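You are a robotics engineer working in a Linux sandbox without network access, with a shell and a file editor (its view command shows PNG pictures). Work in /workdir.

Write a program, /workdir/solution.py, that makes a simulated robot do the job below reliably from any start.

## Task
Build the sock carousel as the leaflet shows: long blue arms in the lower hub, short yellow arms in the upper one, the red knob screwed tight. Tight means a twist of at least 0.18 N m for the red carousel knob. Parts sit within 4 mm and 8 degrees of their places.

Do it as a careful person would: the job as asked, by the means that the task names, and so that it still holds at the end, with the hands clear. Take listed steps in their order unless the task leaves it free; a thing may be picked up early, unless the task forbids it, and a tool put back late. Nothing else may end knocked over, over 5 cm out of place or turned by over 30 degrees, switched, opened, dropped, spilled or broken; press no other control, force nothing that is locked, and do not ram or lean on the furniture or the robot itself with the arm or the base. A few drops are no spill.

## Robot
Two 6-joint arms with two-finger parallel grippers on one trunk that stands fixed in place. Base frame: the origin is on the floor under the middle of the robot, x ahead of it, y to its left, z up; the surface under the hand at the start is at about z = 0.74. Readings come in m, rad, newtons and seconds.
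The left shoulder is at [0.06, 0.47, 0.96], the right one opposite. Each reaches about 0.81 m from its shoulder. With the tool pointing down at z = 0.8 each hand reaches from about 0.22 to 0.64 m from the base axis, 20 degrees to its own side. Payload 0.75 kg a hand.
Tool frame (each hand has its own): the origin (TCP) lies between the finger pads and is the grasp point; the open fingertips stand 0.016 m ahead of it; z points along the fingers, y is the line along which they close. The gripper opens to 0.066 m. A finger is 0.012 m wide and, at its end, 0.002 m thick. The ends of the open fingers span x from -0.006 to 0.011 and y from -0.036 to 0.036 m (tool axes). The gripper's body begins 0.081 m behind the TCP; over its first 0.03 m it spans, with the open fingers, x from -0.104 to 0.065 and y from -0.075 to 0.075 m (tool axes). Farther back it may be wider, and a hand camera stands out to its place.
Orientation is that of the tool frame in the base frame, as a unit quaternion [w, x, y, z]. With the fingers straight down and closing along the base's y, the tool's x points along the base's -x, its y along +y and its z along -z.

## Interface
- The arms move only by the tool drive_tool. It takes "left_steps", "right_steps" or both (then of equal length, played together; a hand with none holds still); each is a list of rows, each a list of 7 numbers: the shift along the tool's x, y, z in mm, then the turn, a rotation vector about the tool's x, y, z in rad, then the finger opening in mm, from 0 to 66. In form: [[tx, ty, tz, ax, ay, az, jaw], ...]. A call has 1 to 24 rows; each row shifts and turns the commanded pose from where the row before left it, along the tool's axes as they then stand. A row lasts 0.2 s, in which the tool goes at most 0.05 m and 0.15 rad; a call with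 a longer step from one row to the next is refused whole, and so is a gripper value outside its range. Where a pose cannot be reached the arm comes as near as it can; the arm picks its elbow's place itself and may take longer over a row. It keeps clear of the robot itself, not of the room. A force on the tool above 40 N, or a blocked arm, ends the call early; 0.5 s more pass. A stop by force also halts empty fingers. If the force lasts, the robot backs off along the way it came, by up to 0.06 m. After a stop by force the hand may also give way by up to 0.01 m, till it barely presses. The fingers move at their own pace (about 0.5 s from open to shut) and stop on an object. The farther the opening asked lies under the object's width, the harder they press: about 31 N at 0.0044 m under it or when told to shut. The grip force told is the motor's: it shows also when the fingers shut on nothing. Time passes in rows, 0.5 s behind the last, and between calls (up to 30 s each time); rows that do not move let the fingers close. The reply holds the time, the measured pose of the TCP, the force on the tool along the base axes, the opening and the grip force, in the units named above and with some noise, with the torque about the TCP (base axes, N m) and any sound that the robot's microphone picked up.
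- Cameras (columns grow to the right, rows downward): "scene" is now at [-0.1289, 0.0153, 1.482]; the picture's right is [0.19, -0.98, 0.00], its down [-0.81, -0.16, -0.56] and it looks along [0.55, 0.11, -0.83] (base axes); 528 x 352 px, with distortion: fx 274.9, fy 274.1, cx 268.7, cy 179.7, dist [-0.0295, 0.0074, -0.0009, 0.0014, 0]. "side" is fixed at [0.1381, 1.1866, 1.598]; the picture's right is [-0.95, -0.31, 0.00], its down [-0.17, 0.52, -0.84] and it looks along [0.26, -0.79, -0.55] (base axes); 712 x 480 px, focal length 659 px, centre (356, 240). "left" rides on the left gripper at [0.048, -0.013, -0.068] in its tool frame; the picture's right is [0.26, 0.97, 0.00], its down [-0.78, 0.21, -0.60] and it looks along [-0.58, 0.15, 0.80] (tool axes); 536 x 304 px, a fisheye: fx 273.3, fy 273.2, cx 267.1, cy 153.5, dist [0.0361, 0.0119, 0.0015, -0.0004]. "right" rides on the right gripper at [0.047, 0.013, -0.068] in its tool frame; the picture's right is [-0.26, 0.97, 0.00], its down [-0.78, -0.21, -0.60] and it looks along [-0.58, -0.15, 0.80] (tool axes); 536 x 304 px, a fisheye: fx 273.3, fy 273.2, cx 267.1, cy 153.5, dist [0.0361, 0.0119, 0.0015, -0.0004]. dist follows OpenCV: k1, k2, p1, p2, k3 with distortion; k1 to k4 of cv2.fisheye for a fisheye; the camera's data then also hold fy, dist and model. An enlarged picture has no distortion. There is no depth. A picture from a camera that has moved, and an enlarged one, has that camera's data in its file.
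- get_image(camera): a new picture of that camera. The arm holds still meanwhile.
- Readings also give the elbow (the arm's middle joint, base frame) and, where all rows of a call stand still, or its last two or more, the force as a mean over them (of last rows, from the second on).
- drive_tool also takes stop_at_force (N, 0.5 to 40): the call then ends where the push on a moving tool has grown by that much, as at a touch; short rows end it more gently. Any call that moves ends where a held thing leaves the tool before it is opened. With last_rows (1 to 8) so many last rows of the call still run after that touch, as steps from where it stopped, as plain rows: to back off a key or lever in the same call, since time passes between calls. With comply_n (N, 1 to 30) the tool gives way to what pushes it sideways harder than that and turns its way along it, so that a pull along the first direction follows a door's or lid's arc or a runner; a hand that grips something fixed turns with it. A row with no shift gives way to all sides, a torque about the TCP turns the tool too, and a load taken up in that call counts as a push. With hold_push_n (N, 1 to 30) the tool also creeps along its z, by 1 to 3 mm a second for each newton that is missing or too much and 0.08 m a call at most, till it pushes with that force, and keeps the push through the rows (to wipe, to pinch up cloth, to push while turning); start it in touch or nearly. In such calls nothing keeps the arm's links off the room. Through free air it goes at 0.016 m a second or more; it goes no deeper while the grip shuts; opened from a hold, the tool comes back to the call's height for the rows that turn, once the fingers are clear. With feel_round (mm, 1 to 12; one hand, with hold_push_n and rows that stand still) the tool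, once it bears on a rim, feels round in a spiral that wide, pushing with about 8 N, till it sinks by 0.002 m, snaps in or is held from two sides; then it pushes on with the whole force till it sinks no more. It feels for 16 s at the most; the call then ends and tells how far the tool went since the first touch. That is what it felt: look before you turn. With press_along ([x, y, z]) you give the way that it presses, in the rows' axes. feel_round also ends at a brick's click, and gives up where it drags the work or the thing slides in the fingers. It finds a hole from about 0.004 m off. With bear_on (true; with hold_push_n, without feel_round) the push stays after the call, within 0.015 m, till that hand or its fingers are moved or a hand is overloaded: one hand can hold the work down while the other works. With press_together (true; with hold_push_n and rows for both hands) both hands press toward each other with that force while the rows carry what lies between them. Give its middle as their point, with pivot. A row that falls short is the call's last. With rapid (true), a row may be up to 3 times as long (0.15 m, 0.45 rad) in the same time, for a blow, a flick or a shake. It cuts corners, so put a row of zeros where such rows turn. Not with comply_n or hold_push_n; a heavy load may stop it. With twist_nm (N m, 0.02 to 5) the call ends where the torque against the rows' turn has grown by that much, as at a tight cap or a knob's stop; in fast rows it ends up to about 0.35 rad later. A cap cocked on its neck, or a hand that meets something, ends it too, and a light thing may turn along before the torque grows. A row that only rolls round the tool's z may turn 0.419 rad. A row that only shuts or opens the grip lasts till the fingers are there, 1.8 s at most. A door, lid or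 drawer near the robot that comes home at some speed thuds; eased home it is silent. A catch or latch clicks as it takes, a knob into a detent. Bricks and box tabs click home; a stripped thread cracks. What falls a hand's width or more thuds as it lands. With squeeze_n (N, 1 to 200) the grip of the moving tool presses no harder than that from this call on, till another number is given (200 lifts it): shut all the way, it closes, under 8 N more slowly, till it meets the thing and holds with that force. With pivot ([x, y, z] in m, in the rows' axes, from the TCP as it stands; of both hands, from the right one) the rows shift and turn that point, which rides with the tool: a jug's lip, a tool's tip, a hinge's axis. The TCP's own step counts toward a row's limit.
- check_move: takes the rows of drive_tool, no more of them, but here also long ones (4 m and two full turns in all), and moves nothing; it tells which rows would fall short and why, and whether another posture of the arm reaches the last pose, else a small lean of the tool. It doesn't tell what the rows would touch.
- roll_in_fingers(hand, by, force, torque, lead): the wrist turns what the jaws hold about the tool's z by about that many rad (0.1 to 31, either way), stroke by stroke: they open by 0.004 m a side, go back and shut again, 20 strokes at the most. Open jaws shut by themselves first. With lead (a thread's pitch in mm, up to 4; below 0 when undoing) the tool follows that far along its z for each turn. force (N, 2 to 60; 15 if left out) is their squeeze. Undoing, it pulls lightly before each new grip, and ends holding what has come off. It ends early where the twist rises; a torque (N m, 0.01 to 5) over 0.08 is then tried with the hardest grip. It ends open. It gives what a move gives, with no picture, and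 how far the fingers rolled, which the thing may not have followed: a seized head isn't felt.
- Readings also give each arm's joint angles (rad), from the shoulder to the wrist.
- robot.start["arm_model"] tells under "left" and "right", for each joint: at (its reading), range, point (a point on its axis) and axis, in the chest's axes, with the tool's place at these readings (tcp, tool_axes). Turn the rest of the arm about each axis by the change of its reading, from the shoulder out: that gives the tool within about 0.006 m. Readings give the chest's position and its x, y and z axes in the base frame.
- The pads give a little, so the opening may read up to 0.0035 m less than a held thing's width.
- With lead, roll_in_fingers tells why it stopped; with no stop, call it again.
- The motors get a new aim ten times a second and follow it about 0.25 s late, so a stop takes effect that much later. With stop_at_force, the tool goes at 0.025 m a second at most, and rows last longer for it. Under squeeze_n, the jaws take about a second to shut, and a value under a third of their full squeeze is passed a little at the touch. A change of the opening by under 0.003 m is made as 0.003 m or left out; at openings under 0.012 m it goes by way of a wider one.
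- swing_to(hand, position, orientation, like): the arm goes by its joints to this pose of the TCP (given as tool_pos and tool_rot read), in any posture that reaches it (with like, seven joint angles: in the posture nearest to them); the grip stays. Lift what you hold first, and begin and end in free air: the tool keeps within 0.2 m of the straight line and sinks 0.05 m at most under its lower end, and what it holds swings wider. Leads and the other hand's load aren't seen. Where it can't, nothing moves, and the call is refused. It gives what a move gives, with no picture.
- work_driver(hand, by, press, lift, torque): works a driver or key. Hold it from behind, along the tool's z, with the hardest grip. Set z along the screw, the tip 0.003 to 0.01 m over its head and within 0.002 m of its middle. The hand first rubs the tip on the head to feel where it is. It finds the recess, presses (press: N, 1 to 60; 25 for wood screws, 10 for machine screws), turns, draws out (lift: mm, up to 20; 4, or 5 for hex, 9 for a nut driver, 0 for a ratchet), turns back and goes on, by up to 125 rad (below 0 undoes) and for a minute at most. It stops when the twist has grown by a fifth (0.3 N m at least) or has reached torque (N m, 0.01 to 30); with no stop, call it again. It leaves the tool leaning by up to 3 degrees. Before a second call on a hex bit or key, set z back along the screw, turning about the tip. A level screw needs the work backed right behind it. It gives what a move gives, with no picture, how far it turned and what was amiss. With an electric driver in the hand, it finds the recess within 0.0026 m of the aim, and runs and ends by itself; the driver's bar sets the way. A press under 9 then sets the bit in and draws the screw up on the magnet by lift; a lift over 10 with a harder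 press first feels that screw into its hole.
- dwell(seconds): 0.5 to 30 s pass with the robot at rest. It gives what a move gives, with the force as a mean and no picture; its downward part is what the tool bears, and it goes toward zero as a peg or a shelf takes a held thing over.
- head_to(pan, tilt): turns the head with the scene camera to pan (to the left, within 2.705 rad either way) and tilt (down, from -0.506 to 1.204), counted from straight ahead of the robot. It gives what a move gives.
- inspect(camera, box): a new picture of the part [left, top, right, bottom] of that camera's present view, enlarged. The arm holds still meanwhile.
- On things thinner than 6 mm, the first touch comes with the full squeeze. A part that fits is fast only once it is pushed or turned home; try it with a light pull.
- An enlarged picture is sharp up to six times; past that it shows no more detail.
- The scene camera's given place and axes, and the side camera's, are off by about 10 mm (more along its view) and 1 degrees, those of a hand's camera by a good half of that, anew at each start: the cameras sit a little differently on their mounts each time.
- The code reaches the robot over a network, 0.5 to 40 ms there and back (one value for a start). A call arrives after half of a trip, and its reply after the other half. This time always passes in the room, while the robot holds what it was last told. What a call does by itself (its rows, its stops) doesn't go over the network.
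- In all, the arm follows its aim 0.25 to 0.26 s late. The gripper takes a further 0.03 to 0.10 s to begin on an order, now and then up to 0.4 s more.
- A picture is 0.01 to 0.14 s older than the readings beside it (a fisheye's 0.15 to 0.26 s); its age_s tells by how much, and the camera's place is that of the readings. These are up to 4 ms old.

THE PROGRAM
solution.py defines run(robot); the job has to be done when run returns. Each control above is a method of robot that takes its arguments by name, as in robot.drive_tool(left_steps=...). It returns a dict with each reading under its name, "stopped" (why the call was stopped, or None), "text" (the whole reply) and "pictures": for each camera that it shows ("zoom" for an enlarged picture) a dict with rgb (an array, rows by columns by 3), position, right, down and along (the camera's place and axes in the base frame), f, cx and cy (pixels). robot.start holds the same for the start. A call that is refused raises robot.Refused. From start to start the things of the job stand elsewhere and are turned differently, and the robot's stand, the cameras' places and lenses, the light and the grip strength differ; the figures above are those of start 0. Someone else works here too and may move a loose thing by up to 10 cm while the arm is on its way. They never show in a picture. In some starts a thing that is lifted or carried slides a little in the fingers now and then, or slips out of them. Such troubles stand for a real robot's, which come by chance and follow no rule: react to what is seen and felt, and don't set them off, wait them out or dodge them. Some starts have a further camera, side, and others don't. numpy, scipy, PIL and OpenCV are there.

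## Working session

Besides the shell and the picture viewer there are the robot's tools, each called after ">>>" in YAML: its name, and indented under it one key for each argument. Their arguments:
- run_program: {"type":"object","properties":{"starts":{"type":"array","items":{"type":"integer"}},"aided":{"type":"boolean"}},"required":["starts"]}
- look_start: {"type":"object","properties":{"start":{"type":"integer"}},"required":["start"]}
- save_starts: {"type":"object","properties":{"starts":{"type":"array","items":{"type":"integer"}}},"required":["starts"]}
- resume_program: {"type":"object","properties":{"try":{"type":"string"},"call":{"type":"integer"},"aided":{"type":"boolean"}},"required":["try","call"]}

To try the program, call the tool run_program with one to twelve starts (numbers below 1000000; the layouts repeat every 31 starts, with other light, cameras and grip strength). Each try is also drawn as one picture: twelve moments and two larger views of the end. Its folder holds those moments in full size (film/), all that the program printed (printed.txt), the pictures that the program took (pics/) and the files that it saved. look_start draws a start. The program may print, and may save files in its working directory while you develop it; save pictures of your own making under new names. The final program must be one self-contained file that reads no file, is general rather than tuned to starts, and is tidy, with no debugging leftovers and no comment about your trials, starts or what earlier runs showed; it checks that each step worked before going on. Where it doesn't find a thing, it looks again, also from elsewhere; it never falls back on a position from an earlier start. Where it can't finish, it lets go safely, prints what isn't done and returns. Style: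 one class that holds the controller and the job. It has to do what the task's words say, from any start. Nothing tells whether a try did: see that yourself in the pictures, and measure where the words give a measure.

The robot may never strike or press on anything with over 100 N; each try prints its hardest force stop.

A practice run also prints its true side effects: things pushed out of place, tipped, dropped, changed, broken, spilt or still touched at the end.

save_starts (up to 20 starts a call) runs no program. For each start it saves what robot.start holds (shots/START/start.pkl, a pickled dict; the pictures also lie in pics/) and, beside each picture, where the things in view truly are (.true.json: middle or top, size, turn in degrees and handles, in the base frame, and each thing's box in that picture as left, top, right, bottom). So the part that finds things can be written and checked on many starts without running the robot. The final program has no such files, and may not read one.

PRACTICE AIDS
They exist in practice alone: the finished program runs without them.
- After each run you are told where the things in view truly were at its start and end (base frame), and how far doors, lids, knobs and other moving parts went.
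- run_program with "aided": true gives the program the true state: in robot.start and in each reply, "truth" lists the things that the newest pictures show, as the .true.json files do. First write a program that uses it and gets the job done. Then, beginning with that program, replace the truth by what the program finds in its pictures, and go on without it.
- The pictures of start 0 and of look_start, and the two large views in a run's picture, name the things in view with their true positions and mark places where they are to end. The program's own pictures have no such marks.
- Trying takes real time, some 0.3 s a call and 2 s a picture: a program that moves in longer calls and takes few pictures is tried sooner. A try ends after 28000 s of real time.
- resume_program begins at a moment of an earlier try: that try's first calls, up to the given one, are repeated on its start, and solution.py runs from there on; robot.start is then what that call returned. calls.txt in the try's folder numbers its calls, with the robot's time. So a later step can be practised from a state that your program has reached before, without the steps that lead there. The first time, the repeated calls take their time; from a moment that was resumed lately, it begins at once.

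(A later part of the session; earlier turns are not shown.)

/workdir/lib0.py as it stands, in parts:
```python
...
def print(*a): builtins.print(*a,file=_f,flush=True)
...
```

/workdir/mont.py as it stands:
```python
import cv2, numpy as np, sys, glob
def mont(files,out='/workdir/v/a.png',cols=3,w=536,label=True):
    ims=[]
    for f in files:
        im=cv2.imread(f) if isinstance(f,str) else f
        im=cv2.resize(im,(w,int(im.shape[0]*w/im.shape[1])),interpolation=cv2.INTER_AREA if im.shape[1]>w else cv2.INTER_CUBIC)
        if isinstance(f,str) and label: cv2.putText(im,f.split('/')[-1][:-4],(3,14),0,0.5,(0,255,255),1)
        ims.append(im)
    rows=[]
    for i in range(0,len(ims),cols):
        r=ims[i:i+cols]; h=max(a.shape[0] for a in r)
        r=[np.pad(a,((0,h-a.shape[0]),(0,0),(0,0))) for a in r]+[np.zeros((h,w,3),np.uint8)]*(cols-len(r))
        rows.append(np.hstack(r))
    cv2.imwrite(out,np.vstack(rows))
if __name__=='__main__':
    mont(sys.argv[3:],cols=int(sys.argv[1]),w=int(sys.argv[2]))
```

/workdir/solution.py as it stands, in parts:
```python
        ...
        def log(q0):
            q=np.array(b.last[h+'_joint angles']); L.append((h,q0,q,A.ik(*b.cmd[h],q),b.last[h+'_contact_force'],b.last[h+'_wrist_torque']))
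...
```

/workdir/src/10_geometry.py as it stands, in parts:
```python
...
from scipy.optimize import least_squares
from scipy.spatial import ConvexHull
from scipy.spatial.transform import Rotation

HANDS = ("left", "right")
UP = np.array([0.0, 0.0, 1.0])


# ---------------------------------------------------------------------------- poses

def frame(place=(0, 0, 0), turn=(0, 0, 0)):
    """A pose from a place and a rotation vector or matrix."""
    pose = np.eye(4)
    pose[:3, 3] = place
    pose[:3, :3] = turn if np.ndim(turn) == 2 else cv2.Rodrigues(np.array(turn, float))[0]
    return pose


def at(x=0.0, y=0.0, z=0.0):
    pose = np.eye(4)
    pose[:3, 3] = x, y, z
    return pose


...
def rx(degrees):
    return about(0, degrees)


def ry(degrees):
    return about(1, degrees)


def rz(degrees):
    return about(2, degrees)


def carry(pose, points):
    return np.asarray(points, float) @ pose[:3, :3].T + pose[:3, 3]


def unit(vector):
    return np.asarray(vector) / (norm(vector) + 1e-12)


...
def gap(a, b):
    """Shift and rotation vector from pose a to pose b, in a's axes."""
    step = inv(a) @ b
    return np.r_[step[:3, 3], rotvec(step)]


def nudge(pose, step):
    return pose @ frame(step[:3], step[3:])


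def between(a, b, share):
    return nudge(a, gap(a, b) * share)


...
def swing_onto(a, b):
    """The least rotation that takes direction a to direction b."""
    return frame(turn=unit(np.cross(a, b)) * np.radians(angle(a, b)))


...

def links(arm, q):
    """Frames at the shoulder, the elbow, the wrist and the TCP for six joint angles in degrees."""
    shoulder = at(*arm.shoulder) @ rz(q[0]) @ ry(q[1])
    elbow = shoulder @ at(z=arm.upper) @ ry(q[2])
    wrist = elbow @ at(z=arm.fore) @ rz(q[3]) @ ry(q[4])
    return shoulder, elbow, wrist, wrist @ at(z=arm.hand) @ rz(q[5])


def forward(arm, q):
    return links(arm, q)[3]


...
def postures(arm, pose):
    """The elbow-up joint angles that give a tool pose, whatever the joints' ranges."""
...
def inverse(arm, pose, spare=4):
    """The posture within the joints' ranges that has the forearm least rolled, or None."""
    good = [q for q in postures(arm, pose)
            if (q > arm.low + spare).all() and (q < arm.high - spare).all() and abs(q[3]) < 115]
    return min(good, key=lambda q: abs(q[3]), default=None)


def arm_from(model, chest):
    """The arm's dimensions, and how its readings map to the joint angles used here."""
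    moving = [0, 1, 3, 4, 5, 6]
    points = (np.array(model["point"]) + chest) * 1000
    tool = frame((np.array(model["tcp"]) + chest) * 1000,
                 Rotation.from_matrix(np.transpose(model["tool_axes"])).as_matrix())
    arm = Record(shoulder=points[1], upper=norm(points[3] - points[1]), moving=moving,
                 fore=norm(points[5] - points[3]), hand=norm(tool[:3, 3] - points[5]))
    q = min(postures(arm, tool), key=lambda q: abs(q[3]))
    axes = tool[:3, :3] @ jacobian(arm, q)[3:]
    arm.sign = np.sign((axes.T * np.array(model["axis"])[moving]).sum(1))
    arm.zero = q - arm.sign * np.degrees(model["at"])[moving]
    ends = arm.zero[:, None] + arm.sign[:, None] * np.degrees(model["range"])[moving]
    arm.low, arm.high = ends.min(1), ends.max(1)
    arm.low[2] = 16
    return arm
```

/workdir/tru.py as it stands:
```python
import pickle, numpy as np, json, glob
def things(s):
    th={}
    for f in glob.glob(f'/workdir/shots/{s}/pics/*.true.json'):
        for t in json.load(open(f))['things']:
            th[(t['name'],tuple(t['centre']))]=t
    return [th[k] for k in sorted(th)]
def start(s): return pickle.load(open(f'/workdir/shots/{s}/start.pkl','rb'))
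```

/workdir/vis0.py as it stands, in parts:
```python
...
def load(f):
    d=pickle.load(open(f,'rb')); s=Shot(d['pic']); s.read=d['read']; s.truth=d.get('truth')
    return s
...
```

View /workdir/v/a.png

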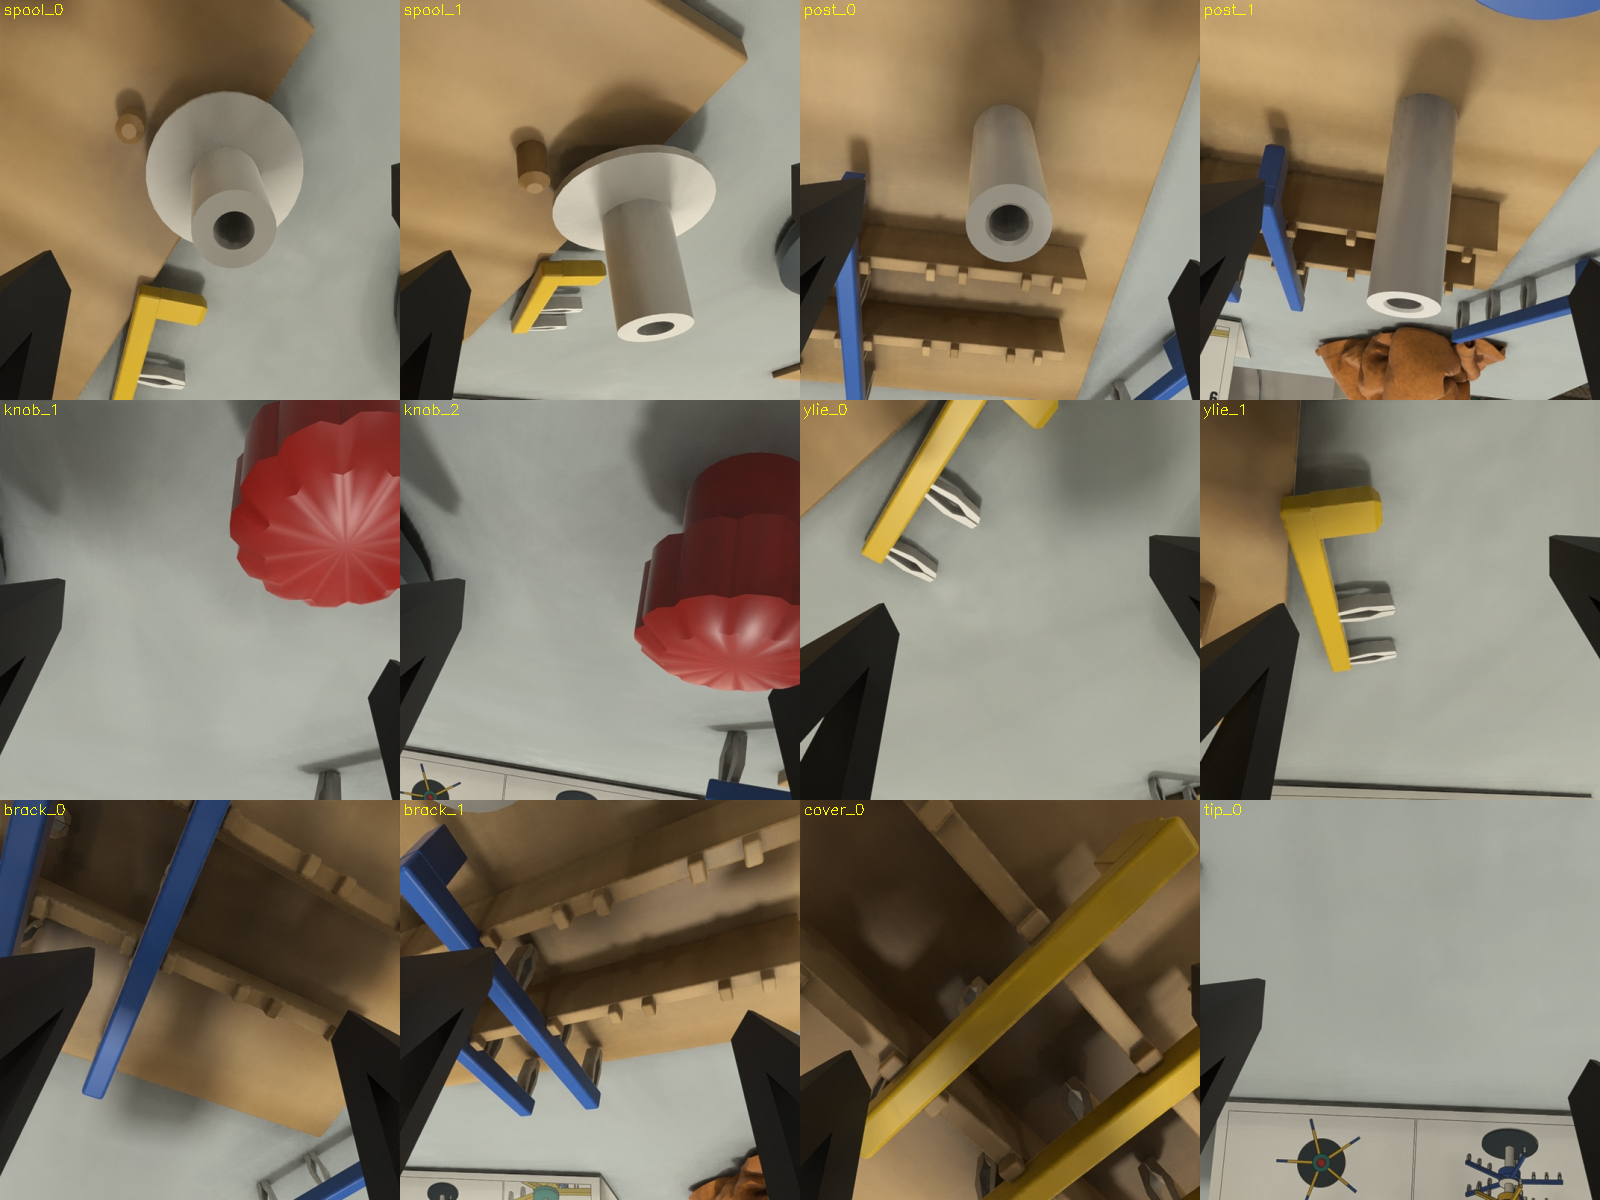

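```bash
cd /workdir/runs/007_start0; python3 ../../mont.py 2 750 gy66.png gx66.png gy8.png gx8.png; python3 - <<'E'
import pickle,numpy as np
for n in('gy66','gx66'):
    d=pickle.load(open(n+'.pkl','rb')); p=d['pic']; print({k:(v.shape if k=='rgb' else v) for k,v in p.items()}, d['read']['left_tool_pos'],d['read']['left_tool_rot'])
E
grep -n "swing\|gy\|gx" log.txt | head -20
```

```text
{'position': array([0.1381, 1.1866, 1.598 ]), 'right': array([-0.9504, -0.3111,  0.    ]), 'down': array([-0.1708,  0.5219, -0.8357]), 'along': array([ 0.26  , -0.7943, -0.5492]), 'f': 2213.4, 'cx': 455.0, 'cy': 214.8, 'age_s': 0.096, 'rgb': (480, 712, 3)} [0.5526, 0.3936, 0.9065] [0.495, -0.059, 0.733, 0.463]
{'position': array([0.1381, 1.1866, 1.598 ]), 'right': array([-0.9504, -0.3111,  0.    ]), 'down': array([-0.1708,  0.5219, -0.8357]), 'along': array([ 0.26  , -0.7943, -0.5492]), 'f': 2213.4, 'cx': 455.0, 'cy': 214.8, 'age_s': 0.121, 'rgb': (480, 712, 3)} [0.5546, 0.3947, 0.9073] [0.675, -0.481, 0.554, 0.081]
1:swing left [0.35, 0.35, 1.05] [-0.3 -1.7 -0.   0.1 -0.2 -0.2] 1.5 1.8941609859466553 time: 1.5 left_tool_pos: [0.3512, 0.3482, 1.0413] left_tool_rot: [-0.015, 0.174,
2:swing right [0.35, -0.35, 1.05] [-0.2 -1.7  0.2  0.  -0.3 -0.3] 1.2000000000000002 1.43092942237854 time: 2.7 left_tool_pos: [0.3515, 0.3487, 1.0407] left_tool_rot: [-0.015, 0.174,
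47:swing right [0.35, -0.35, 1.05] [-0.2 -1.7 -0.7  0.   0.4  0.2] 1.4000000000000057 1.7745685577392578 time: 84.9 left_tool_pos: [0.3497, 0.3498, 1.0442] left_tool_rot: [-0.009, 0.173
92:swing left [0.35, 0.35, 1.05] [ 0.2 -1.4 -1.1  0.1  0.5 -0.1] 1.5999999999999943 1.6622612476348877 time: 167.2 left_tool_pos: [0.3503, 0.3512, 1.0366] left_tool_rot: [-0.016, 0.17
168:pic gy66 (480, 712, 3) 2213.4 real 0.9
170:pic gy8 (480, 712, 3) 2213.4 real 0.9
172:pic gx66 (480, 712, 3) 2213.4 real 0.9
174:pic gx8 (480, 712, 3) 2213.4 real 1.0
```

View /workdir/v/a.png

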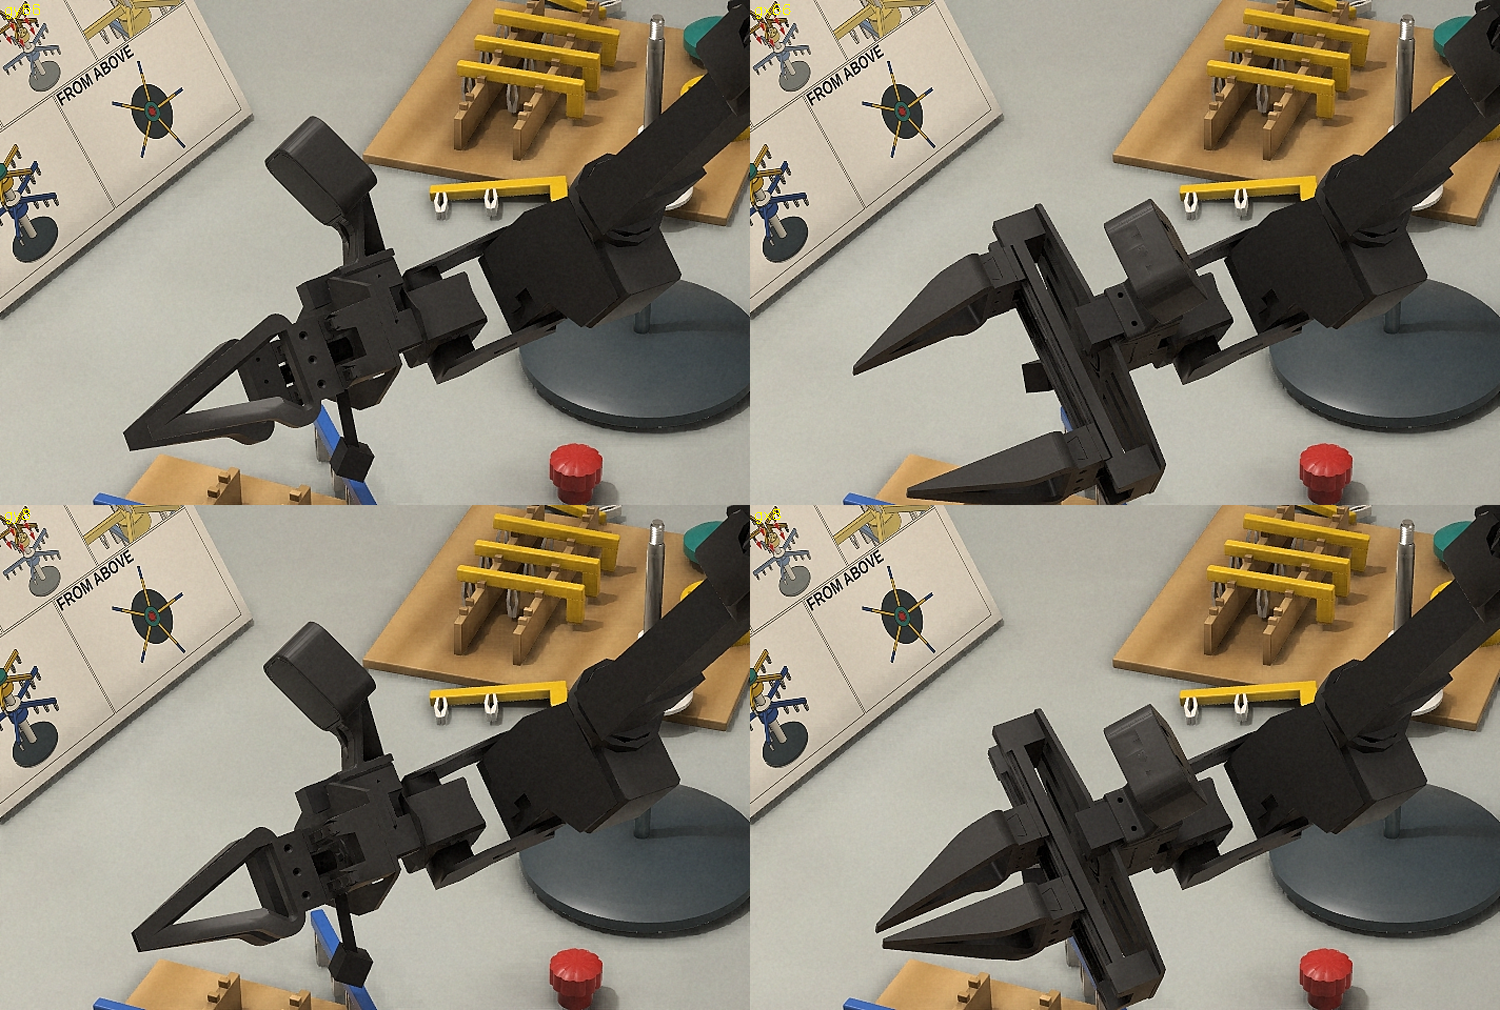

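```bash
cd /workdir; cat > src/20_shapes.py <<'E'


# ---------------------------------------------------------------------------- shapes

def ring(radius, z, sides=40):
    turns = np.arange(sides) * 2 * np.pi / sides
    return np.c_[radius * np.cos(turns), radius * np.sin(turns), np.full(sides, z)]


def lathe(*profile):
    return np.vstack([ring(radius, z) for radius, z in profile])


def block(xs, ys, zs):
    return np.array(list(itertools.product(xs, ys, zs)), float)


def solid(corners):
    """A convex body: its corners, its faces as half-spaces and a ball round it."""
    hull = ConvexHull(corners)
    faces = hull.equations[np.unique(hull.equations.round(3), axis=0, return_index=True)[1]]
    middle = (corners.min(0) + corners.max(0)) / 2
    return Record(corners=corners, faces=faces, middle=middle, radius=norm(corners - middle, axis=1).max(),
                  low=corners.min(0), high=corners.max(0), triangles=corners[hull.simplices])


def skin(solids, pitch=4.0):
    """Points about a pitch apart on the surfaces of convex bodies."""
    points = []
    for triangle in np.vstack([piece.triangles for piece in solids]):
        n = int(norm(triangle - np.roll(triangle, 1, 0), axis=1).max() / pitch * 1.5) + 1
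        i, j = np.nonzero(np.add.outer(np.arange(n + 1), np.arange(n + 1)) <= n)
        points.append(np.c_[i, j, n - i - j] @ triangle / n)
    points = np.vstack(points)
    points = points[np.argsort(-norm(points - points.mean(0), axis=1))]
    return points[np.unique((points / pitch).round(), axis=0, return_index=True)[1]]


def shape(kind, colour, pieces, marks=(), extras=(), **more):
    """A thing's model: the convex pieces whose outline shows, marks on its top, and further pieces."""
    solids = [solid(corners) for corners in (*pieces, *extras)]
    corners = np.vstack([piece.corners for piece in solids])
    middle = (corners.min(0) + corners.max(0)) / 2
    return Record(kind=kind, colour=colour, shown=len(pieces), solids=solids, marks=list(marks), corners=corners,
                  points=skin(solids), middle=middle, radius=norm(corners - middle, axis=1).max(),
                  height=corners[:, 2].max(), **more)


def pierced(piece, eye, points, reach):
    """Which rays from the eye through the points meet a convex body within a share of their length."""
    start = piece.faces[:, :3] @ eye + piece.faces[:, 3]
    rate = (points - eye) @ piece.faces[:, :3].T
    cross = -start / np.where(np.abs(rate) < 1e-9, 1e-9, rate)
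    enter, leave = np.where(rate < 0, cross, 0).max(1), np.where(rate >= 0, cross, np.inf).min(1)
    return enter < np.minimum(leave, reach)


def distance(piece, points, limit):
    """About how far the nearest point lies outside a convex body, up to a limit."""
    near = points[((points > piece.low - limit) & (points < piece.high + limit)).all(1)]
    if not len(near):
        return limit
    return min(limit, (near @ piece.faces[:, :3].T + piece.faces[:, 3]).max(1).min())
E
cat > src/25_models.py <<'E'


def hub_shape(colour):
    slot = np.array([(12.65, -4.27, 24), (24.4, -4.27, 24), (24.4, 4.27, 24), (12.65, 4.27, 24)])
    marks = [(carry(rz(72 * i), slot), "dark") for i in range(5)] + [(ring(5.57, 24), "dark")]
    return shape("hub", colour, [lathe((28, 0), (29, 1), (29, 23), (28, 24))], marks)


def arm_shape(colour, length, pegs):
    bar = block((-6, length - 6), (-4, 4), (0, 10))
    tenon = np.vstack([block((-5.5, 5.5), (-4, 4), (0, -20)), block((-4, 4), (-2.5, 2.5), (-22,))])
    return shape("arm", colour, [bar, tenon], extras=[block((x - 4, x + 4), (-4, 4), (-22, 0)) for x in pegs])


SHAPES = {
    "foot": shape("foot", None, [lathe((75, 0), (75, 10), (70, 12)), lathe((5, 12), (5, 228)),
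                                 lathe((4, 228), (4, 238))]),
    "post": shape("post", None, [lathe((12, 0), (12, 75))], [(ring(12, 75), "edge"), (ring(5.6, 74), "dark")]),
    "blue hub": hub_shape("blue"),
    "blue arm": arm_shape("blue", 128, (55, 85, 115)),
    "spool": shape("spool", None, [lathe((27, 0), (27, 4)), lathe((12, 4), (12, 56))],
                   [(ring(12, 56), "edge"), (ring(5.6, 56), "dark")]),
    "yellow hub": hub_shape("yellow"),
    "yellow arm": arm_shape("yellow", 94, (52, 82)),
    "cover": shape("cover", "teal", [lathe((28, 0), (28, 15), (15, 26))]),
    "knob": shape("knob", "red", [lathe((10, 0), (10, 12)), lathe((15, 12), (15, 24), (10, 27))]),
}

FINGER = np.vstack([block((-6, 11), (0, 3), (16,)), block((-32, 32), (0, 26), (-60, -81))])
FINGERS = [solid(FINGER), solid(FINGER * (1, -1, 1))]
HAND_BODY = [solid(block((-35, 35), (-75, 75), (-81, -125))), solid(block((-35, 35), (-35, 35), (-125, -200))),
             solid(block((-104, -30), (-24, 24), (-81, -140))), solid(block((25, 65), (-28, 28), (-52, -90)))]
E
cat > src/30_vision.py <<'E'


# ---------------------------------------------------------------------------- pictures

def shot_from(picture, pose):
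    rgb = picture["rgb"].astype(np.float32)
    logs = np.log(cv2.GaussianBlur(rgb, (0, 0), 0.8) + 6)
    return Record(rgb=rgb, logs=logs, f=picture["f"], centre=np.array([picture["cx"], picture["cy"]]) - 0.5,
                  size=np.array(rgb.shape[1::-1]), pose=pose, layers={}, screens=[], doubt=(0.6, 0.15))


def camera_pose(picture):
    axes = np.transpose([picture["right"], picture["down"], picture["along"]])
    return frame(np.array(picture["position"]) * 1000, Rotation.from_matrix(axes).as_matrix())


def layer(shot, name, blur=0):
    """How far each pixel has a colour (0 to 1), its brightness ("light") or its log colour (None)."""
    if (name, blur) not in shot.layers:
        if blur:
            image = cv2.GaussianBlur(layer(shot, name), (0, 0), blur)
        elif name is None:
            image = shot.logs
        elif name == "light":
            image = shot.logs.mean(2)
        else:
            *weights, least = COLOURS[name]
            image = np.clip((shot.logs @ np.float32(weights) - least) / 0.5, 0, 1)
        shot.layers[name, blur] = image
    return shot.layers[name, blur]


def pixels(shot, points):
    local = carry(inv(shot.pose), points)
    return local[..., :2] / np.maximum(local[..., 2:], 1) * shot.f + shot.centre


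def inside(shot, spots, margin=4):
    return ((spots > margin) & (spots < shot.size - 1 - margin)).all(-1)


def sample(image, spots):
    spots = spots.astype(np.float32)
    return cv2.remap(image, spots[..., 0], spots[..., 1], cv2.INTER_LINEAR, borderMode=cv2.BORDER_REPLICATE)


def covered(eye, points, screens, colour=None):
    """Which points are hidden by screens, or stand before a screen of their own colour."""
    hidden = np.zeros(len(points), bool)
    rays = (points - eye) / norm(points - eye, axis=1)[:, None]
    for pose, piece, tint in screens:
        near = norm(np.cross(rays, carry(pose, piece.middle) - eye), axis=1) < piece.radius
        near &= ~hidden
        if near.any():
            back = inv(pose)
            hidden[near] = pierced(piece, carry(back, eye), carry(back, points[near]),
                                   np.inf if colour and tint == colour else 0.998)
    return hidden


def screens_of(things):
    return [(thing.pose, piece, thing.shape.colour if k < thing.shape.shown else None)
            for thing in things for k, piece in enumerate(thing.shape.solids)]


def outline(thing, shot, others=(), pitch=6):
    """Points in a thing's frame on its visible edges, their outward normals in the picture, and their kinds."""
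    model, eye = thing.shape, shot.pose[:3, 3]
    lines = [(piece.corners, "rim") for piece in model.solids[:model.shown]]
    lines += [mark for mark in model.marks if carry(inv(thing.pose), eye)[2] > mark[0][0, 2] + 5]
    found = []
    for k, (corners, kind) in enumerate(lines):
        spots = np.clip(pixels(shot, carry(thing.pose, corners)), -5000, 5000)
        first = cv2.convexHull(spots.astype(np.float32), returnPoints=False)[:, 0]
        second = np.roll(first, -1)
        sides = spots[second] - spots[first]
        lengths = norm(sides, axis=1) + 1e-9
        along = np.arange(pitch / 2, lengths.sum(), pitch)
        side = np.searchsorted(np.cumsum(lengths), along)
        share = 1 - (np.cumsum(lengths)[side] - along) / lengths[side]
        points = corners[first[side]] + share[:, None] * (corners[second[side]] - corners[first[side]])
        normals = (sides[:, ::-1] * (1, -1) / lengths[:, None])[side]
        found.append(np.c_[points, normals, np.full(len(side), EDGE_KINDS.index(kind)), np.full(len(side), k)])
    found = np.vstack(found)
    found = found[inside(shot, pixels(shot, carry(thing.pose, found[:, :3])))]
    world = carry(thing.pose, found[:, :3])
    depth = (world - eye) @ shot.pose[:3, 2]
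    beside = world + found[:, 3:5] @ shot.pose[:3, :2].T * (2.5 * depth / shot.f)[:, None]
    beside += (eye - world) * (0.7 / depth)[:, None]
    screens, rim = screens_of([thing, *others]) + shot.screens, found[:, 5] == 0
    hidden = np.zeros(len(found), bool)
    hidden[rim] = covered(eye, beside[rim], screens, model.colour)
    hidden[~rim] = covered(eye, beside[~rim], screens)
    found = found[~hidden]
    return Record(points=found[:, :3], normals=found[:, 3:5], kinds=found[:, 5], line=found[:, 6])


def contrast(shot, colour, kinds, step, blur=0):
    """How well the step from outside to inside fits each edge point's kind, from -1 to 1."""
    any_step = np.minimum(norm(step(layer(shot, None, blur)), axis=-1) / 0.5, 1)
    rim = step(layer(shot, colour, blur)) if colour else any_step
    dark = np.clip(-step(layer(shot, "light", blur)) / 0.6, -1, 1)
    kinds = kinds[:, None]
    return np.where(kinds == 0, rim, np.where(kinds == 1, dark, any_step))


def find_edges(thing, shot, edge, reach):
    """The picture's edges within a reach of pixels across an outline, and their weights."""
    spots = pixels(shot, carry(thing.pose, edge.points))
    shifts = np.arange(-reach - 3, reach + 3.1, 0.5)
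    probes = spots[:, None] + shifts[:, None] * edge.normals[:, None]

    def step(image):
        row = sample(image, probes)
        return (row[:, :-8] + row[:, 1:-7] + row[:, 2:-6] - row[:, 6:-2] - row[:, 7:-1] - row[:, 8:]) / 3

    fitting = np.maximum(contrast(shot, thing.shape.colour, edge.kinds, step) - 0.03, 0)
    strength = np.sqrt(fitting * norm(step(shot.rgb), axis=-1) / 150)
    shifts, each = shifts[4:-4], np.arange(len(spots))
    best = np.argmax((strength * np.exp(-0.5 * (shifts / reach) ** 2))[:, 1:-1], 1) + 1
    before, peak, after = strength[each, best - 1], strength[each, best], strength[each, best + 1]
    shift = shifts[best] + np.clip(0.25 * (before - after) / np.minimum(before - 2 * peak + after, -1e-6), -0.5, 0.5)
    return spots + shift[:, None] * edge.normals, np.clip((peak - 0.03) / 0.15, 0, 1)


def edge_terms(thing, shot, edge, hits):
    """How far the outline lies from the found edges, and how it moves with the thing and with the camera."""
    relative = inv(shot.pose) @ thing.pose
    local = carry(relative, edge.points)
    miss = ((hits - local[:, :2] / local[:, 2:] * shot.f - shot.centre) * edge.normals).sum(1)
    slope = np.c_[edge.normals, -(edge.normals * local[:, :2]).sum(1) / local[:, 2]] * shot.f / local[:, 2:]
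    own = slope @ relative[:3, :3]
    return miss, np.c_[own, np.cross(edge.points, own)], -np.c_[slope, np.cross(local, slope)]


def spread(millimetres, degrees):
    return np.r_[np.broadcast_to(millimetres, 3), np.radians(np.broadcast_to(degrees, 3))]


def fit(things, doubts, shots, reaches=(12, 8, 5, 3, 2, 2)):
    """Moves the things, and the cameras within their doubts, till the outlines lie on the pictures' edges.

    Sets each thing's match (the share of its outline that was found) and gives the covariance of their poses.
    """
    bodies = [*things, *shots]
    priors = [body.pose for body in bodies]
    stiffness = np.concatenate([*doubts, *(spread(*shot.doubt) for shot in shots)]) ** -2.0
    for reach in reaches:
        pairs = []
        for (i, thing), (j, shot) in itertools.product(enumerate(things), enumerate(shots, len(things))):
            edge = outline(thing, shot, [other for other in things if other is not thing], 5 + reach / 2)
            if len(edge.points):
                pairs.append((i, j, edge, *find_edges(thing, shot, edge, reach)))
        for _ in range(3):
            normal, tally = np.diag(stiffness), np.zeros((len(things), 2))
            pull = stiffness * np.concatenate([gap(body.pose, prior) for body, prior in zip(bodies, priors)])
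            for i, j, edge, hits, weights in pairs:
                miss, *slopes = edge_terms(bodies[i], bodies[j], edge, hits)
                tally[i] += (weights * (np.abs(miss) < 1.3)).sum(), len(miss)
                weights = weights / (1 + (miss / (0.4 * reach)) ** 2) ** 2 / (0.5 * reach) ** 2
                slopes, index = np.hstack(slopes), np.r_[6 * i:6 * i + 6, 6 * j:6 * j + 6]
                normal[np.ix_(index, index)] += slopes.T @ (slopes * weights[:, None])
                pull[index] += slopes.T @ (weights * miss)
            for body, step in zip(bodies, np.linalg.solve(normal, pull).reshape(-1, 6)):
                body.pose = nudge(body.pose, step)
    for thing, (found, total) in zip(things, tally):
        thing.match, thing.support = found / max(total, 20), found
    return inv(normal)[:6 * len(things), :6 * len(things)]


def slide(thing, shots, shifts, grain, others=()):
    """For each shift of a thing, how well its outline then fits the pictures, seen at a grain in mm."""
    total, count = np.zeros(len(shifts)), np.zeros(len(shifts))
    for shot in shots:
        size = np.clip(grain * shot.f / norm(carry(thing.pose, thing.shape.middle) - shot.pose[:3, 3]), 1, 16)
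        edge = outline(thing, shot, others, max(5, 2 * size))
        if not len(edge.points):
            continue
        spots = pixels(shot, carry(thing.pose, edge.points)[:, None] + shifts)
        across = edge.normals[:, None] * max(size, 1.5)

        def step(image):
            return sample(image, spots - across) - sample(image, spots + across)

        seen = inside(shot, spots, 1)
        total += (contrast(shot, thing.shape.colour, edge.kinds, step, round(size / 2)) * seen).sum(0)
        count += 0.5 + seen * 0.5 if False else (0.5 + 0.5 * seen).sum(0)
    return total / np.maximum(count, 10)


def grid(span, pitch):
    steps = np.arange(-(span // pitch), span // pitch + 1) * pitch
    return block(steps, steps, (0,))
E
sed -i 's/count += 0.5 + seen \* 0.5 if False else (0.5 + 0.5 \* seen).sum(0)/count += (0.5 + 0.5 * seen).sum(0)/' src/30_vision.py
python3 - <<'E'
p='/workdir/src/10_geometry.py'; s=open(p).read()
s=s.replace('''UP = np.array([0.0, 0.0, 1.0])
''','''UP = np.array([0.0, 0.0, 1.0])
COLOURS = {"blue": (-1, 0, 1, 0.1), "yellow": (-2, 3, -1, 0.1), "teal": (-1, 1, 0, 0.2), "red": (1, -1, 0, 0.6),
           "wood": (1, 0, -1, 0.15)}
EDGE_KINDS = ("rim", "dark", "edge")
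''')
open(p,'w').write(s)
E
python3 - <<'E'
import pickle,numpy as np,sys
sys.path.insert(0,'/workdir')
exec(open('/workdir/src/10_geometry.py').read())
from tru import start
np.set_printoptions(precision=2,suppress=True,linewidth=150)
s=start(0); a=arm_from(s['arm_model']['left'],np.array(s['chest position'])); print(a); print(s.keys()); print({k:v for k,v in s['pictures']['scene'].items() if k!='rgb'})
E
```

```text
namespace(shoulder=array([ 60.1, 470.1, 959.9]), upper=np.float64(305.8413150638742), moving=[0, 1, 3, 4, 5, 6], fore=np.float64(300.01614956531927), hand=np.float64(199.7157229664205), sign=array([-1.,  1.,  1., -1.,  1., -1.]), zero=array([ -0.01,  11.21, -11.2 ,   0.03,  -0.04,  -0.06]), low=array([-175.01,  -92.79,   16.  , -174.97, -105.04, -175.06]), high=array([174.99,  81.21, 166.8 , 175.03, 125.96, 174.94]))
dict_keys(['stopped', 'text', 'time', 'left_tool_pos', 'left_tool_rot', 'left_contact_force', 'left_wrist_torque', 'left_width', 'left_grasp_force', 'left_joint angles', 'left_elbow', 'right_tool_pos', 'right_tool_rot', 'right_contact_force', 'right_wrist_torque', 'right_width', 'right_grasp_force', 'right_joint angles', 'right_elbow', 'chest position', 'chest axes', 'head pan, tilt', 'pictures', 'arm_model'])
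{'position': array([-0.13,  0.02,  1.48]), 'right': array([ 0.19, -0.98,  0.  ]), 'down': array([-0.81, -0.16, -0.56]), 'along': array([ 0.55,  0.11, -0.83]), 'f': 274.9, 'cx': 268.7, 'cy': 179.7, 'fy': 274.1, 'dist': array([-0.03,  0.01, -0.  ,  0.  ,  0.  ]), 'model': 'radial', 'age_s': 0.104}
```

```bash
cd /workdir; python3 - <<'E'
import re
p='src/10_geometry.py'; s=open(p).read()
s=s.replace('arm.hand','arm.tool').replace('hand=norm(','tool=norm(')
i=s.index('def links(')
t=s[i:]
t=re.sub(r'\barm\b(?!\'s)','hand',t).replace('arm_from','hand_from')
s=s[:i]+t
s=s.replace('HANDS = ("left", "right")\n','')
open(p,'w').write(s)
E
cat > src/40_motion.py <<'E'


class Trouble(Exception):
    """A step did not work."""


class CarouselBuilder:
    """Finds the parts, calibrates both arms on them, and builds the carousel."""

    def __init__(self, robot):
        self.robot = robot
        self.hands = self.left, self.right = [self.new_hand(name) for name in ("left", "right")]
        self.things, self.boards, self.sightings = [], [], []
        self.table = 740.0
        self.random = np.random.default_rng(0)
        self.note(robot.start)

    def new_hand(self, name):
        start = self.robot.start
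        hand = hand_from(start["arm_model"][name], np.array(start["chest position"]))
        tool = frame(np.array(start[name + "_tool_pos"]) * 1000,
                     Rotation.from_quat(np.roll(start[name + "_tool_rot"], -1)).as_matrix())
        hand.name, hand.side = name, np.sign(hand.shoulder[1])
        hand.mount = hand.nominal = inv(tool) @ camera_pose(start["pictures"][name])
        hand.offset, hand.band = np.zeros(6), np.zeros((2, 6))
        hand.aim, hand.jaw, hand.held, hand.grip = None, 66.0, None, None
        return hand

    # ------------------------------------------------------------------------ moving

    def note(self, reply):
        """Takes over the readings of a reply."""
        self.reply, self.rested = reply, False
        for hand in self.hands:
            hand.read = hand.zero + hand.sign * np.degrees(reply[hand.name + "_joint angles"])[hand.moving]
            hand.width = reply[hand.name + "_width"] * 1000
            self.update(hand)

    def update(self, hand):
        hand.q = hand.read + hand.offset
        hand.pose = forward(hand, hand.q)
        if hand.held:
            hand.held.pose = hand.pose @ hand.grip

    def rest(self):
        if not self.rested:
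            self.note(self.robot.dwell(seconds=0.5))
            self.rested = True

    def lead(self, hand, q, way):
        """The command that brings the joints to q against sag and friction when they move the given ways."""
        low, high = friction_band(hand, q) + hand.band
        return q - hand.offset + (low + high) / 2 + way * (high - low) / 2

    def learn(self, hand, moved):
        """Learns the friction from where the joints that moved freely came to rest."""
        for joint in np.flatnonzero(np.abs(moved) > 0.05):
            way = np.sign(moved[joint])
            miss = np.clip((hand.aim - self.lead(hand, hand.q, way))[joint], -0.4, 0.4)
            hand.band[:, joint] += miss * np.array([0.8, 0.4])[::-int(way)]

    def swing(self, hand, q):
        """One move along a straight line in joint space."""
        before = hand.q
        aim = np.clip(self.lead(hand, q, np.clip((q - before) / 0.3, -1, 1)), hand.low, hand.high)
        pose, like = forward(hand, aim), np.zeros(7)
        like[hand.moving] = np.radians((aim - hand.zero) * hand.sign)
        self.note(self.robot.swing_to(
            hand=hand.name, position=(pose[:3, 3] / 1000).tolist(), like=like.tolist(),
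            orientation=np.roll(Rotation.from_matrix(pose[:3, :3]).as_quat(), 1).tolist()))
        hand.aim = aim

    def drive(self, hand, aims, **options):
        """Plays commanded joint angles as rows.  False if the call was cut short."""
        rows, pose = [], forward(hand, hand.aim)
        for aim in aims:
            first, goal = pose, forward(hand, aim)
            step = gap(first, goal)
            count = int(max(norm(step[:3]) / 45, norm(step[3:]) / 0.14)) + 1
            for k in range(1, count + 1):
                following = between(first, goal, k / count)
                rows.append([*gap(pose, following).tolist(), float(hand.jaw)])
                pose = following
        for k in range(0, len(rows), 24):
            self.note(self.robot.drive_tool(**{hand.name + "_steps": rows[k:k + 24]}, **options))
            if self.reply["stopped"] or "short" in self.reply["text"]:
                self.swing(hand, hand.q)
                return False
        hand.aim = aims[-1]
        return True

    def follow(self, hand, path, free=True, **options):
        """Moves through joint angles, a row for each."""
        before = hand.q
        steps = np.diff([before, *path], axis=0)
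        ways = np.clip(steps * len(path) / 0.04, -1, 1)
        aims = [self.lead(hand, q, way) for q, way in zip(path, ways)]
        done = self.drive(hand, [self.lead(hand, before, ways[0]), *aims], **options)
        if done and free:
            self.rest()
            self.learn(hand, (hand.q - before) * (np.abs(ways[-1]) == 1) * (ways[-1] == np.sign(hand.q - before)))
        return done

    def line(self, hand, q, goal, pitch):
        """Joint angles along the straight line from a posture to a tool pose, or None."""
        first, path = forward(hand, q), []
        step = gap(first, goal)
        count = int(max(norm(step[:3]), norm(step[3:]) * 150) / pitch) + 1
        for k in range(1, count + 1):
            options = postures(hand, between(first, goal, k / count))
            q, last = min(options, key=lambda option: np.abs(option - q).max(), default=q + 360), q
            if np.abs(q - last).max() > 4 + pitch or (q < hand.low + 1).any() or (q > hand.high - 1).any():
                return None
            path.append(q)
        return path

    def glide(self, hand, goal, pitch=12, **options):
        """Moves the tool straight to a pose, a pitch in mm for each row."""
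        path = self.line(hand, hand.q, goal, pitch)
        if path is None:
            raise Trouble("a straight move is out of reach")
        return self.follow(hand, path, **options)

    def set_jaw(self, hand, opening):
        hand.jaw = opening
        self.drive(hand, [hand.aim])

    # ------------------------------------------------------------------------ keeping clear

    def obstacles(self, hand, but=(), extra=()):
        """Points on all that a hand could meet."""
        clouds = [carry(thing.pose, thing.shape.points) for thing in (*self.things, *self.boards, *extra)
                  if thing is not hand.held and not any(thing is other for other in but)]
        other = self.other(hand)
        _, elbow, wrist, tool = links(other, other.q)
        clouds += [carry(tool, HAND_POINTS), carry(elbow, FOREARM_POINTS), FIXED_POINTS]
        clouds += [carry(pose, FINGER_POINTS * (1, sign, 1)) for pose, sign in zip(finger_poses(tool, other.jaw), (1, -1))]
        return np.vstack(clouds)

    def other(self, hand):
        return self.right if hand is self.left else self.left

    def floor(self, points):
        """The height of the table, a board or the robot's stand under points."""
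        level = np.where(points[:, 0] < STAND_FRONT, STAND_TOP, self.table)
        for board in self.boards:
            over = (np.abs(carry(inv(board.pose), points)[:, :2]) < board.shape.half).all(1)
            level[over] = self.table + BOARD_TOP
        return level

    def clearance(self, hand, q, cloud, jaw, load=None, limit=60.0):
        """The least room that the arm, its hand and what it carries have in a posture."""
        _, elbow, wrist, tool = links(hand, q)
        local = carry(inv(tool), cloud)
        local = local[norm(local - (0, 0, -80), axis=1) < 220 + limit]
        bodies = [(pose, piece, 0) for pose, piece in zip(finger_poses(np.eye(4), jaw), FINGERS)]
        bodies += [(np.eye(4), piece, BODY_ROOM) for piece in HAND_BODY]
        if load:
            bodies += [(load.grip, piece, 0) for piece in load.shape.solids]
        room = limit
        for pose, piece, pad in bodies:
            room = min(room, distance(piece, carry(inv(pose), local), room + pad) - pad)
        corners = np.vstack([carry(tool @ pose, piece.corners) - pad * UP for pose, piece, pad in bodies]
                            + [wrist[:3, 3] - WRIST_RADIUS * UP])
        along = carry(inv(elbow), cloud)
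        along[:, 2] -= np.clip(along[:, 2], 0, hand.fore)
        return min(room, (corners[:, 2] - self.floor(corners)).min(), norm(along, axis=1).min() - WRIST_RADIUS)

    def load(self, hand):
        return hand.held and Record(shape=hand.held.shape, grip=hand.grip)

    def passable(self, hand, a, b, cloud, margin):
        """Whether the line in joint space keeps a margin, which may be less near its ends."""
        def room(q):
            return self.clearance(hand, q, cloud, hand.jaw, self.load(hand))

        poses = [forward(hand, a + (b - a) * share) for share in np.linspace(0, 1, 5)]
        length = sum(norm(gap(p, q) * (1, 1, 1, 130, 130, 130)) for p, q in zip(poses, poses[1:])) + 1
        first, last, done = room(a), room(b), 8
        while done < length:
            spare = room(a + (b - a) * done / length) - min(
                margin, first - 3 + 0.15 * done, last - 3 + 0.15 * (length - done))
            if spare < 0:
                return False
            done += 10 + spare
        return True

    def raised(self, hand, q):
        """Postures above and behind one."""
        pose, found = forward(hand, q), []
        home = unit((hand.shoulder - pose[:3, 3]) * (1, 1, 0))
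        for rise, back in (60, 0), (130, 30), (60, 90), (220, 90):
            options = postures(hand, at(*(rise * UP + back * home)) @ pose)
            options = [option for option in options if (option > hand.low + 3).all() and (option < hand.high - 3).all()]
            found += sorted(options, key=lambda option: np.abs(option - q).max())[:1]
        return found

    def route(self, hand, goal, margin=25):
        """Postures through which the hand gets to a goal in free air, or None."""
        cloud = self.obstacles(hand)
        if self.passable(hand, hand.q, goal, cloud, margin):
            return [goal]
        park = self.park_posture(hand)
        vias = [*self.raised(hand, hand.q), *self.raised(hand, goal), *self.raised(hand, (hand.q + goal) / 2),
                park, np.r_[park[:5], hand.q[5]], np.r_[park[:5], goal[5]]]
        nodes = [hand.q, goal, *(via for via in vias
                                 if self.clearance(hand, via, cloud, hand.jaw, self.load(hand)) > margin)]
        pace = np.array([1, 1, 1, 0.5, 0.5, 0.3])
        costs = np.array([[np.abs((a - b) * pace).max() + 15 for b in nodes] for a in nodes])
        costs[0, 1], checked = np.inf, set()
        while True:
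            lengths, previous = dijkstra(costs, indices=0, return_predecessors=True)
            if np.isinf(lengths[1]):
                return None
            way = [1]
            while way[0]:
                way.insert(0, previous[way[0]])
            for i, j in zip(way, way[1:]):
                if (i, j) not in checked and not self.passable(hand, nodes[i], nodes[j], cloud, margin):
                    costs[i, j] = np.inf
                    break
                checked.add((i, j))
            else:
                return [nodes[i] for i in way[1:]]

    def travel(self, hand, goal):
        way = self.route(hand, goal) or self.route(hand, goal, 10)
        if way is None:
            raise Trouble("no free way for the %s hand" % hand.name)
        for q in way:
            self.swing(hand, q)

    def park_posture(self, hand):
        return inverse(hand, at(300, hand.shoulder[1] + 60 * hand.side, 1030) @ rz(15 * hand.side) @ ry(170))

    def park(self, hand):
        self.travel(hand, self.park_posture(hand))
E
cat >> src/25_models.py <<'E'
HAND_POINTS, FINGER_POINTS = skin(HAND_BODY, 10), skin(FINGERS[:1], 6)
FOREARM_POINTS = np.vstack([ring(45, z, 12) for z in range(0, 331, 15)])
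FIXED_POINTS = np.array([(900.0, 0, 750)])
BODY_ROOM, WRIST_RADIUS = 6, 50
STAND_FRONT, STAND_TOP, BOARD_TOP = 215, 835.0, 8


def finger_poses(tool, jaw):
    return tool @ at(y=jaw / 2), tool @ at(y=-jaw / 2)


def friction_band(hand, q):
    """How far a command has to lie from each joint's angle to move it down, and to move it up."""
    middle = np.array([0, -1.2, -0.35, 0, 0.2, 0.19])
    half = np.array([0.16, 0.8, 0.4, 0.2, 0.25, 0.2])
    return np.array([middle - half, middle + half])
E
sed -i 's/^from scipy.spatial import ConvexHull/from scipy.sparse.csgraph import dijkstra\nfrom scipy.spatial import ConvexHull/' src/10_geometry.py
cat > src/50_looking.py <<'E'

    # ------------------------------------------------------------------------ looking

    def screens(self):
        """The robot's hands and forearms, which hide things from the cameras."""
        found = []
        for hand in self.hands:
            found += [(pose, piece, None) for pose, piece in zip(finger_poses(hand.pose, hand.width), FINGERS)]
            found += [(hand.pose, piece, None) for piece in HAND_BODY[:3]]
        return found

    def snap(self, hand, points):
        """An enlarged picture from a hand's camera that holds the points."""
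        self.rest()
        pose = hand.pose @ hand.mount
        lens = self.robot.start["pictures"][hand.name]
        local = carry(inv(pose), points)
        aside = norm(local[:, :2], axis=1, keepdims=True)
        spots = local[:, :2] / aside * np.arctan2(aside, local[:, 2:]) * lens["f"] + (lens["cx"], lens["cy"])
        picture = self.robot.inspect(camera=hand.name, box=box_round(spots, lens, 1))["pictures"]["zoom"]
        shot = shot_from(picture, pose)
        shot.hand, shot.read, shot.screens = hand, hand.read, self.screens()
        return shot

    def viewpoint(self, hand, target, span, bearing, rise, roll=None, cloud=None):
        """A free posture from which the hand's camera sees a target from about a bearing and an elevation."""
        cloud = self.obstacles(hand) if cloud is None else cloud
        sight = unit(hand.mount[:3, :3] @ (0, -0.15, 1))
        options = []
        for turn, tilt, spin, far in itertools.product(range(-60, 61, 20), (0, -12, 12, -25), range(-180, 180, 20), (1, 1.3)):
            view = at(*target) @ rz(bearing + turn) @ ry(-90 - min(rise + tilt, 90)) @ rz(spin) @ at(z=-span * far)
            tool = view @ swing_onto(sight, UP) @ at(*-hand.mount[:3, 3])
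            q = inverse(hand, tool, 8)
            if q is not None:
                effort = np.abs(q - hand.q).max() / 6 if roll is None else abs(q[5] - roll)
                options.append((abs(turn) * np.cos(np.radians(rise)) + abs(tilt) + 40 * (far - 1) + effort + abs(q[3]) / 6, q))
        for _, q in sorted(options, key=lambda option: option[0]):
            if self.clearance(hand, q, cloud, hand.jaw, self.load(hand)) > 25:
                return q
        return None
E
cat >> src/30_vision.py <<'E'


def box_round(spots, lens, aspect, least=70):
    """A box within a camera's picture that holds the spots."""
    size = np.array(lens["rgb"].shape[1::-1])
    low, high = np.clip(spots.min(0), 0, size), np.clip(spots.max(0), 0, size)
    height = min(max(((high - low) / (aspect, 1)).max(), least), size[1])
    half = np.array([aspect, 1]) * height / 2
    middle = np.clip((low + high) / 2, half, size - half)
    return [int(value) for value in (*(middle - half), *(middle + half))]
E
cat > build.sh <<'E'
#!/bin/sh
cd /workdir; cat src/*.py > core.py; python3 -c "import core"
E
chmod +x build.sh
cat > dev.py <<'E'
"dev wrapper: logging, picture saving"
import sys,time,pickle,os,traceback; sys.path.insert(0,'/workdir')
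from core import *
import core
np.set_printoptions(precision=2,suppress=True,linewidth=170)
_f=None
def log(*a):
    global _f
    if _f is None: _f=open('log.txt','a')
    print(*a,file=_f,flush=True)
class Spy:
    def __init__(s,robot): s._r=robot; s.start=robot.start; s.Refused=robot.Refused; s.n=0; s.truth={}; s.real=0; s.t0=time.time(); s.keep(robot.start); s.last_pic=None
    def keep(s,r):
        if r.get('truth') : s.last_truth=r['truth']
    def __getattr__(s,name):
        f=getattr(s._r,name)
        def call(**k):
            t=time.time(); s.n+=1
            try: r=f(**k)
            except Exception as e: log('REFUSED',name,e); raise
            s.real+=time.time()-t; s.keep(r)
            if name=='inspect': s.last_pic=r['pictures']['zoom']
            if r.get('stopped'): log('STOP',name,r['stopped'])
            txt=[l for l in r['text'].split('\n') if not l.startswith(('time','left_','right_','chest','head pan','zoom','truth'))]
            if txt and name!='inspect' and name!='get_image': log('TEXT',s.n,name,' | '.join(txt)[:400])
            return r
        return call
def draw(things,shot,im=None,col=(0,255,0)):
    if im is None: im=shot.rgb[...,::-1].astype(np.uint8).copy()
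    for t in things:
        e=outline(t,shot,[o for o in things if o is not t],4)
        for u in pixels(shot,carry(t.pose,e.points)): cv2.circle(im,tuple(np.round(u).astype(int)),0,col,-1)
    return im
def pack(shot): return dict(rgb=shot.rgb.astype(np.uint8),f=shot.f,centre=shot.centre,pose=shot.pose,hand=getattr(getattr(shot,'hand',None),'name',None),read=getattr(shot,'read',None))
def unpack(d):
    s=shot_from(dict(rgb=d['rgb'],f=d['f'],cx=d['centre'][0]+.5,cy=d['centre'][1]+.5),d['pose']); s.name=d['hand']; s.read=d['read']; return s
NAMES={'carousel foot':'foot','white carousel post':'post','blue hub':'blue hub','yellow hub':'yellow hub','long blue peg arm':'blue arm','short yellow peg arm':'yellow arm','white flanged spool':'spool','teal hub cover':'cover'}
def from_truth(ts):
    out=[]
    for t in ts:
        if t['name'] not in NAMES: continue
        n=NAMES[t['name']]; S=SHAPES[n]
        out.append(Record(name=n,shape=S,truth=t,pose=at(*np.array(t['centre'])*1000)@rz(t['yaw'])@(rx(t['tilt']) if t['tilt']>45 else np.eye(4))@at(*-S.middle)))
    return out
E
./build.sh; python3 - <<'E'
import sys; sys.path.insert(0,'/workdir')
from dev import *
from tru import *
class R: start=start(0)
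t=time.time(); b=CarouselBuilder(R); b.things=from_truth(things(0)); print({k:len(v.points) for k,v in SHAPES.items()},len(HAND_POINTS),len(FINGER_POINTS))
h=b.left; cl=b.obstacles(h); print(len(cl)); t=time.time()
for i in range(100): c=b.clearance(h,h.q,cl,66)
print(c,(time.time()-t)/100)
t=time.time(); q=b.viewpoint(h,[400,443,760],130,180,55); print(q,time.time()-t, forward(h,q))
t=time.time(); print(b.route(h,q),time.time()-t); print(b.park_posture(h),b.park_posture(b.right))
E
```

```text
{'foot': 3039, 'post': 522, 'blue hub': 666, 'blue arm': 462, 'spool': 687, 'yellow hub': 666, 'yellow arm': 349, 'cover': 586, 'knob': 248} 1027 412
12349
60.0 0.0008946466445922852
[ -7.2   14.34 123.2    5.31  36.     7.98] 0.14224529266357422 [[ -0.94   0.33   0.12 360.22]
 [  0.33   0.94   0.04 443.15]
 [ -0.1    0.08  -0.99 836.76]
 [  0.     0.     0.     1.  ]]
[array([ -7.2 ,  14.34, 123.2 ,   5.31,  36.  ,   7.98])] 0.013658523559570312
[ 13.89 -16.37 111.47   0.2   74.9   -1.15] [-13.89 -16.37 111.46  -0.2   74.91   1.15]
```

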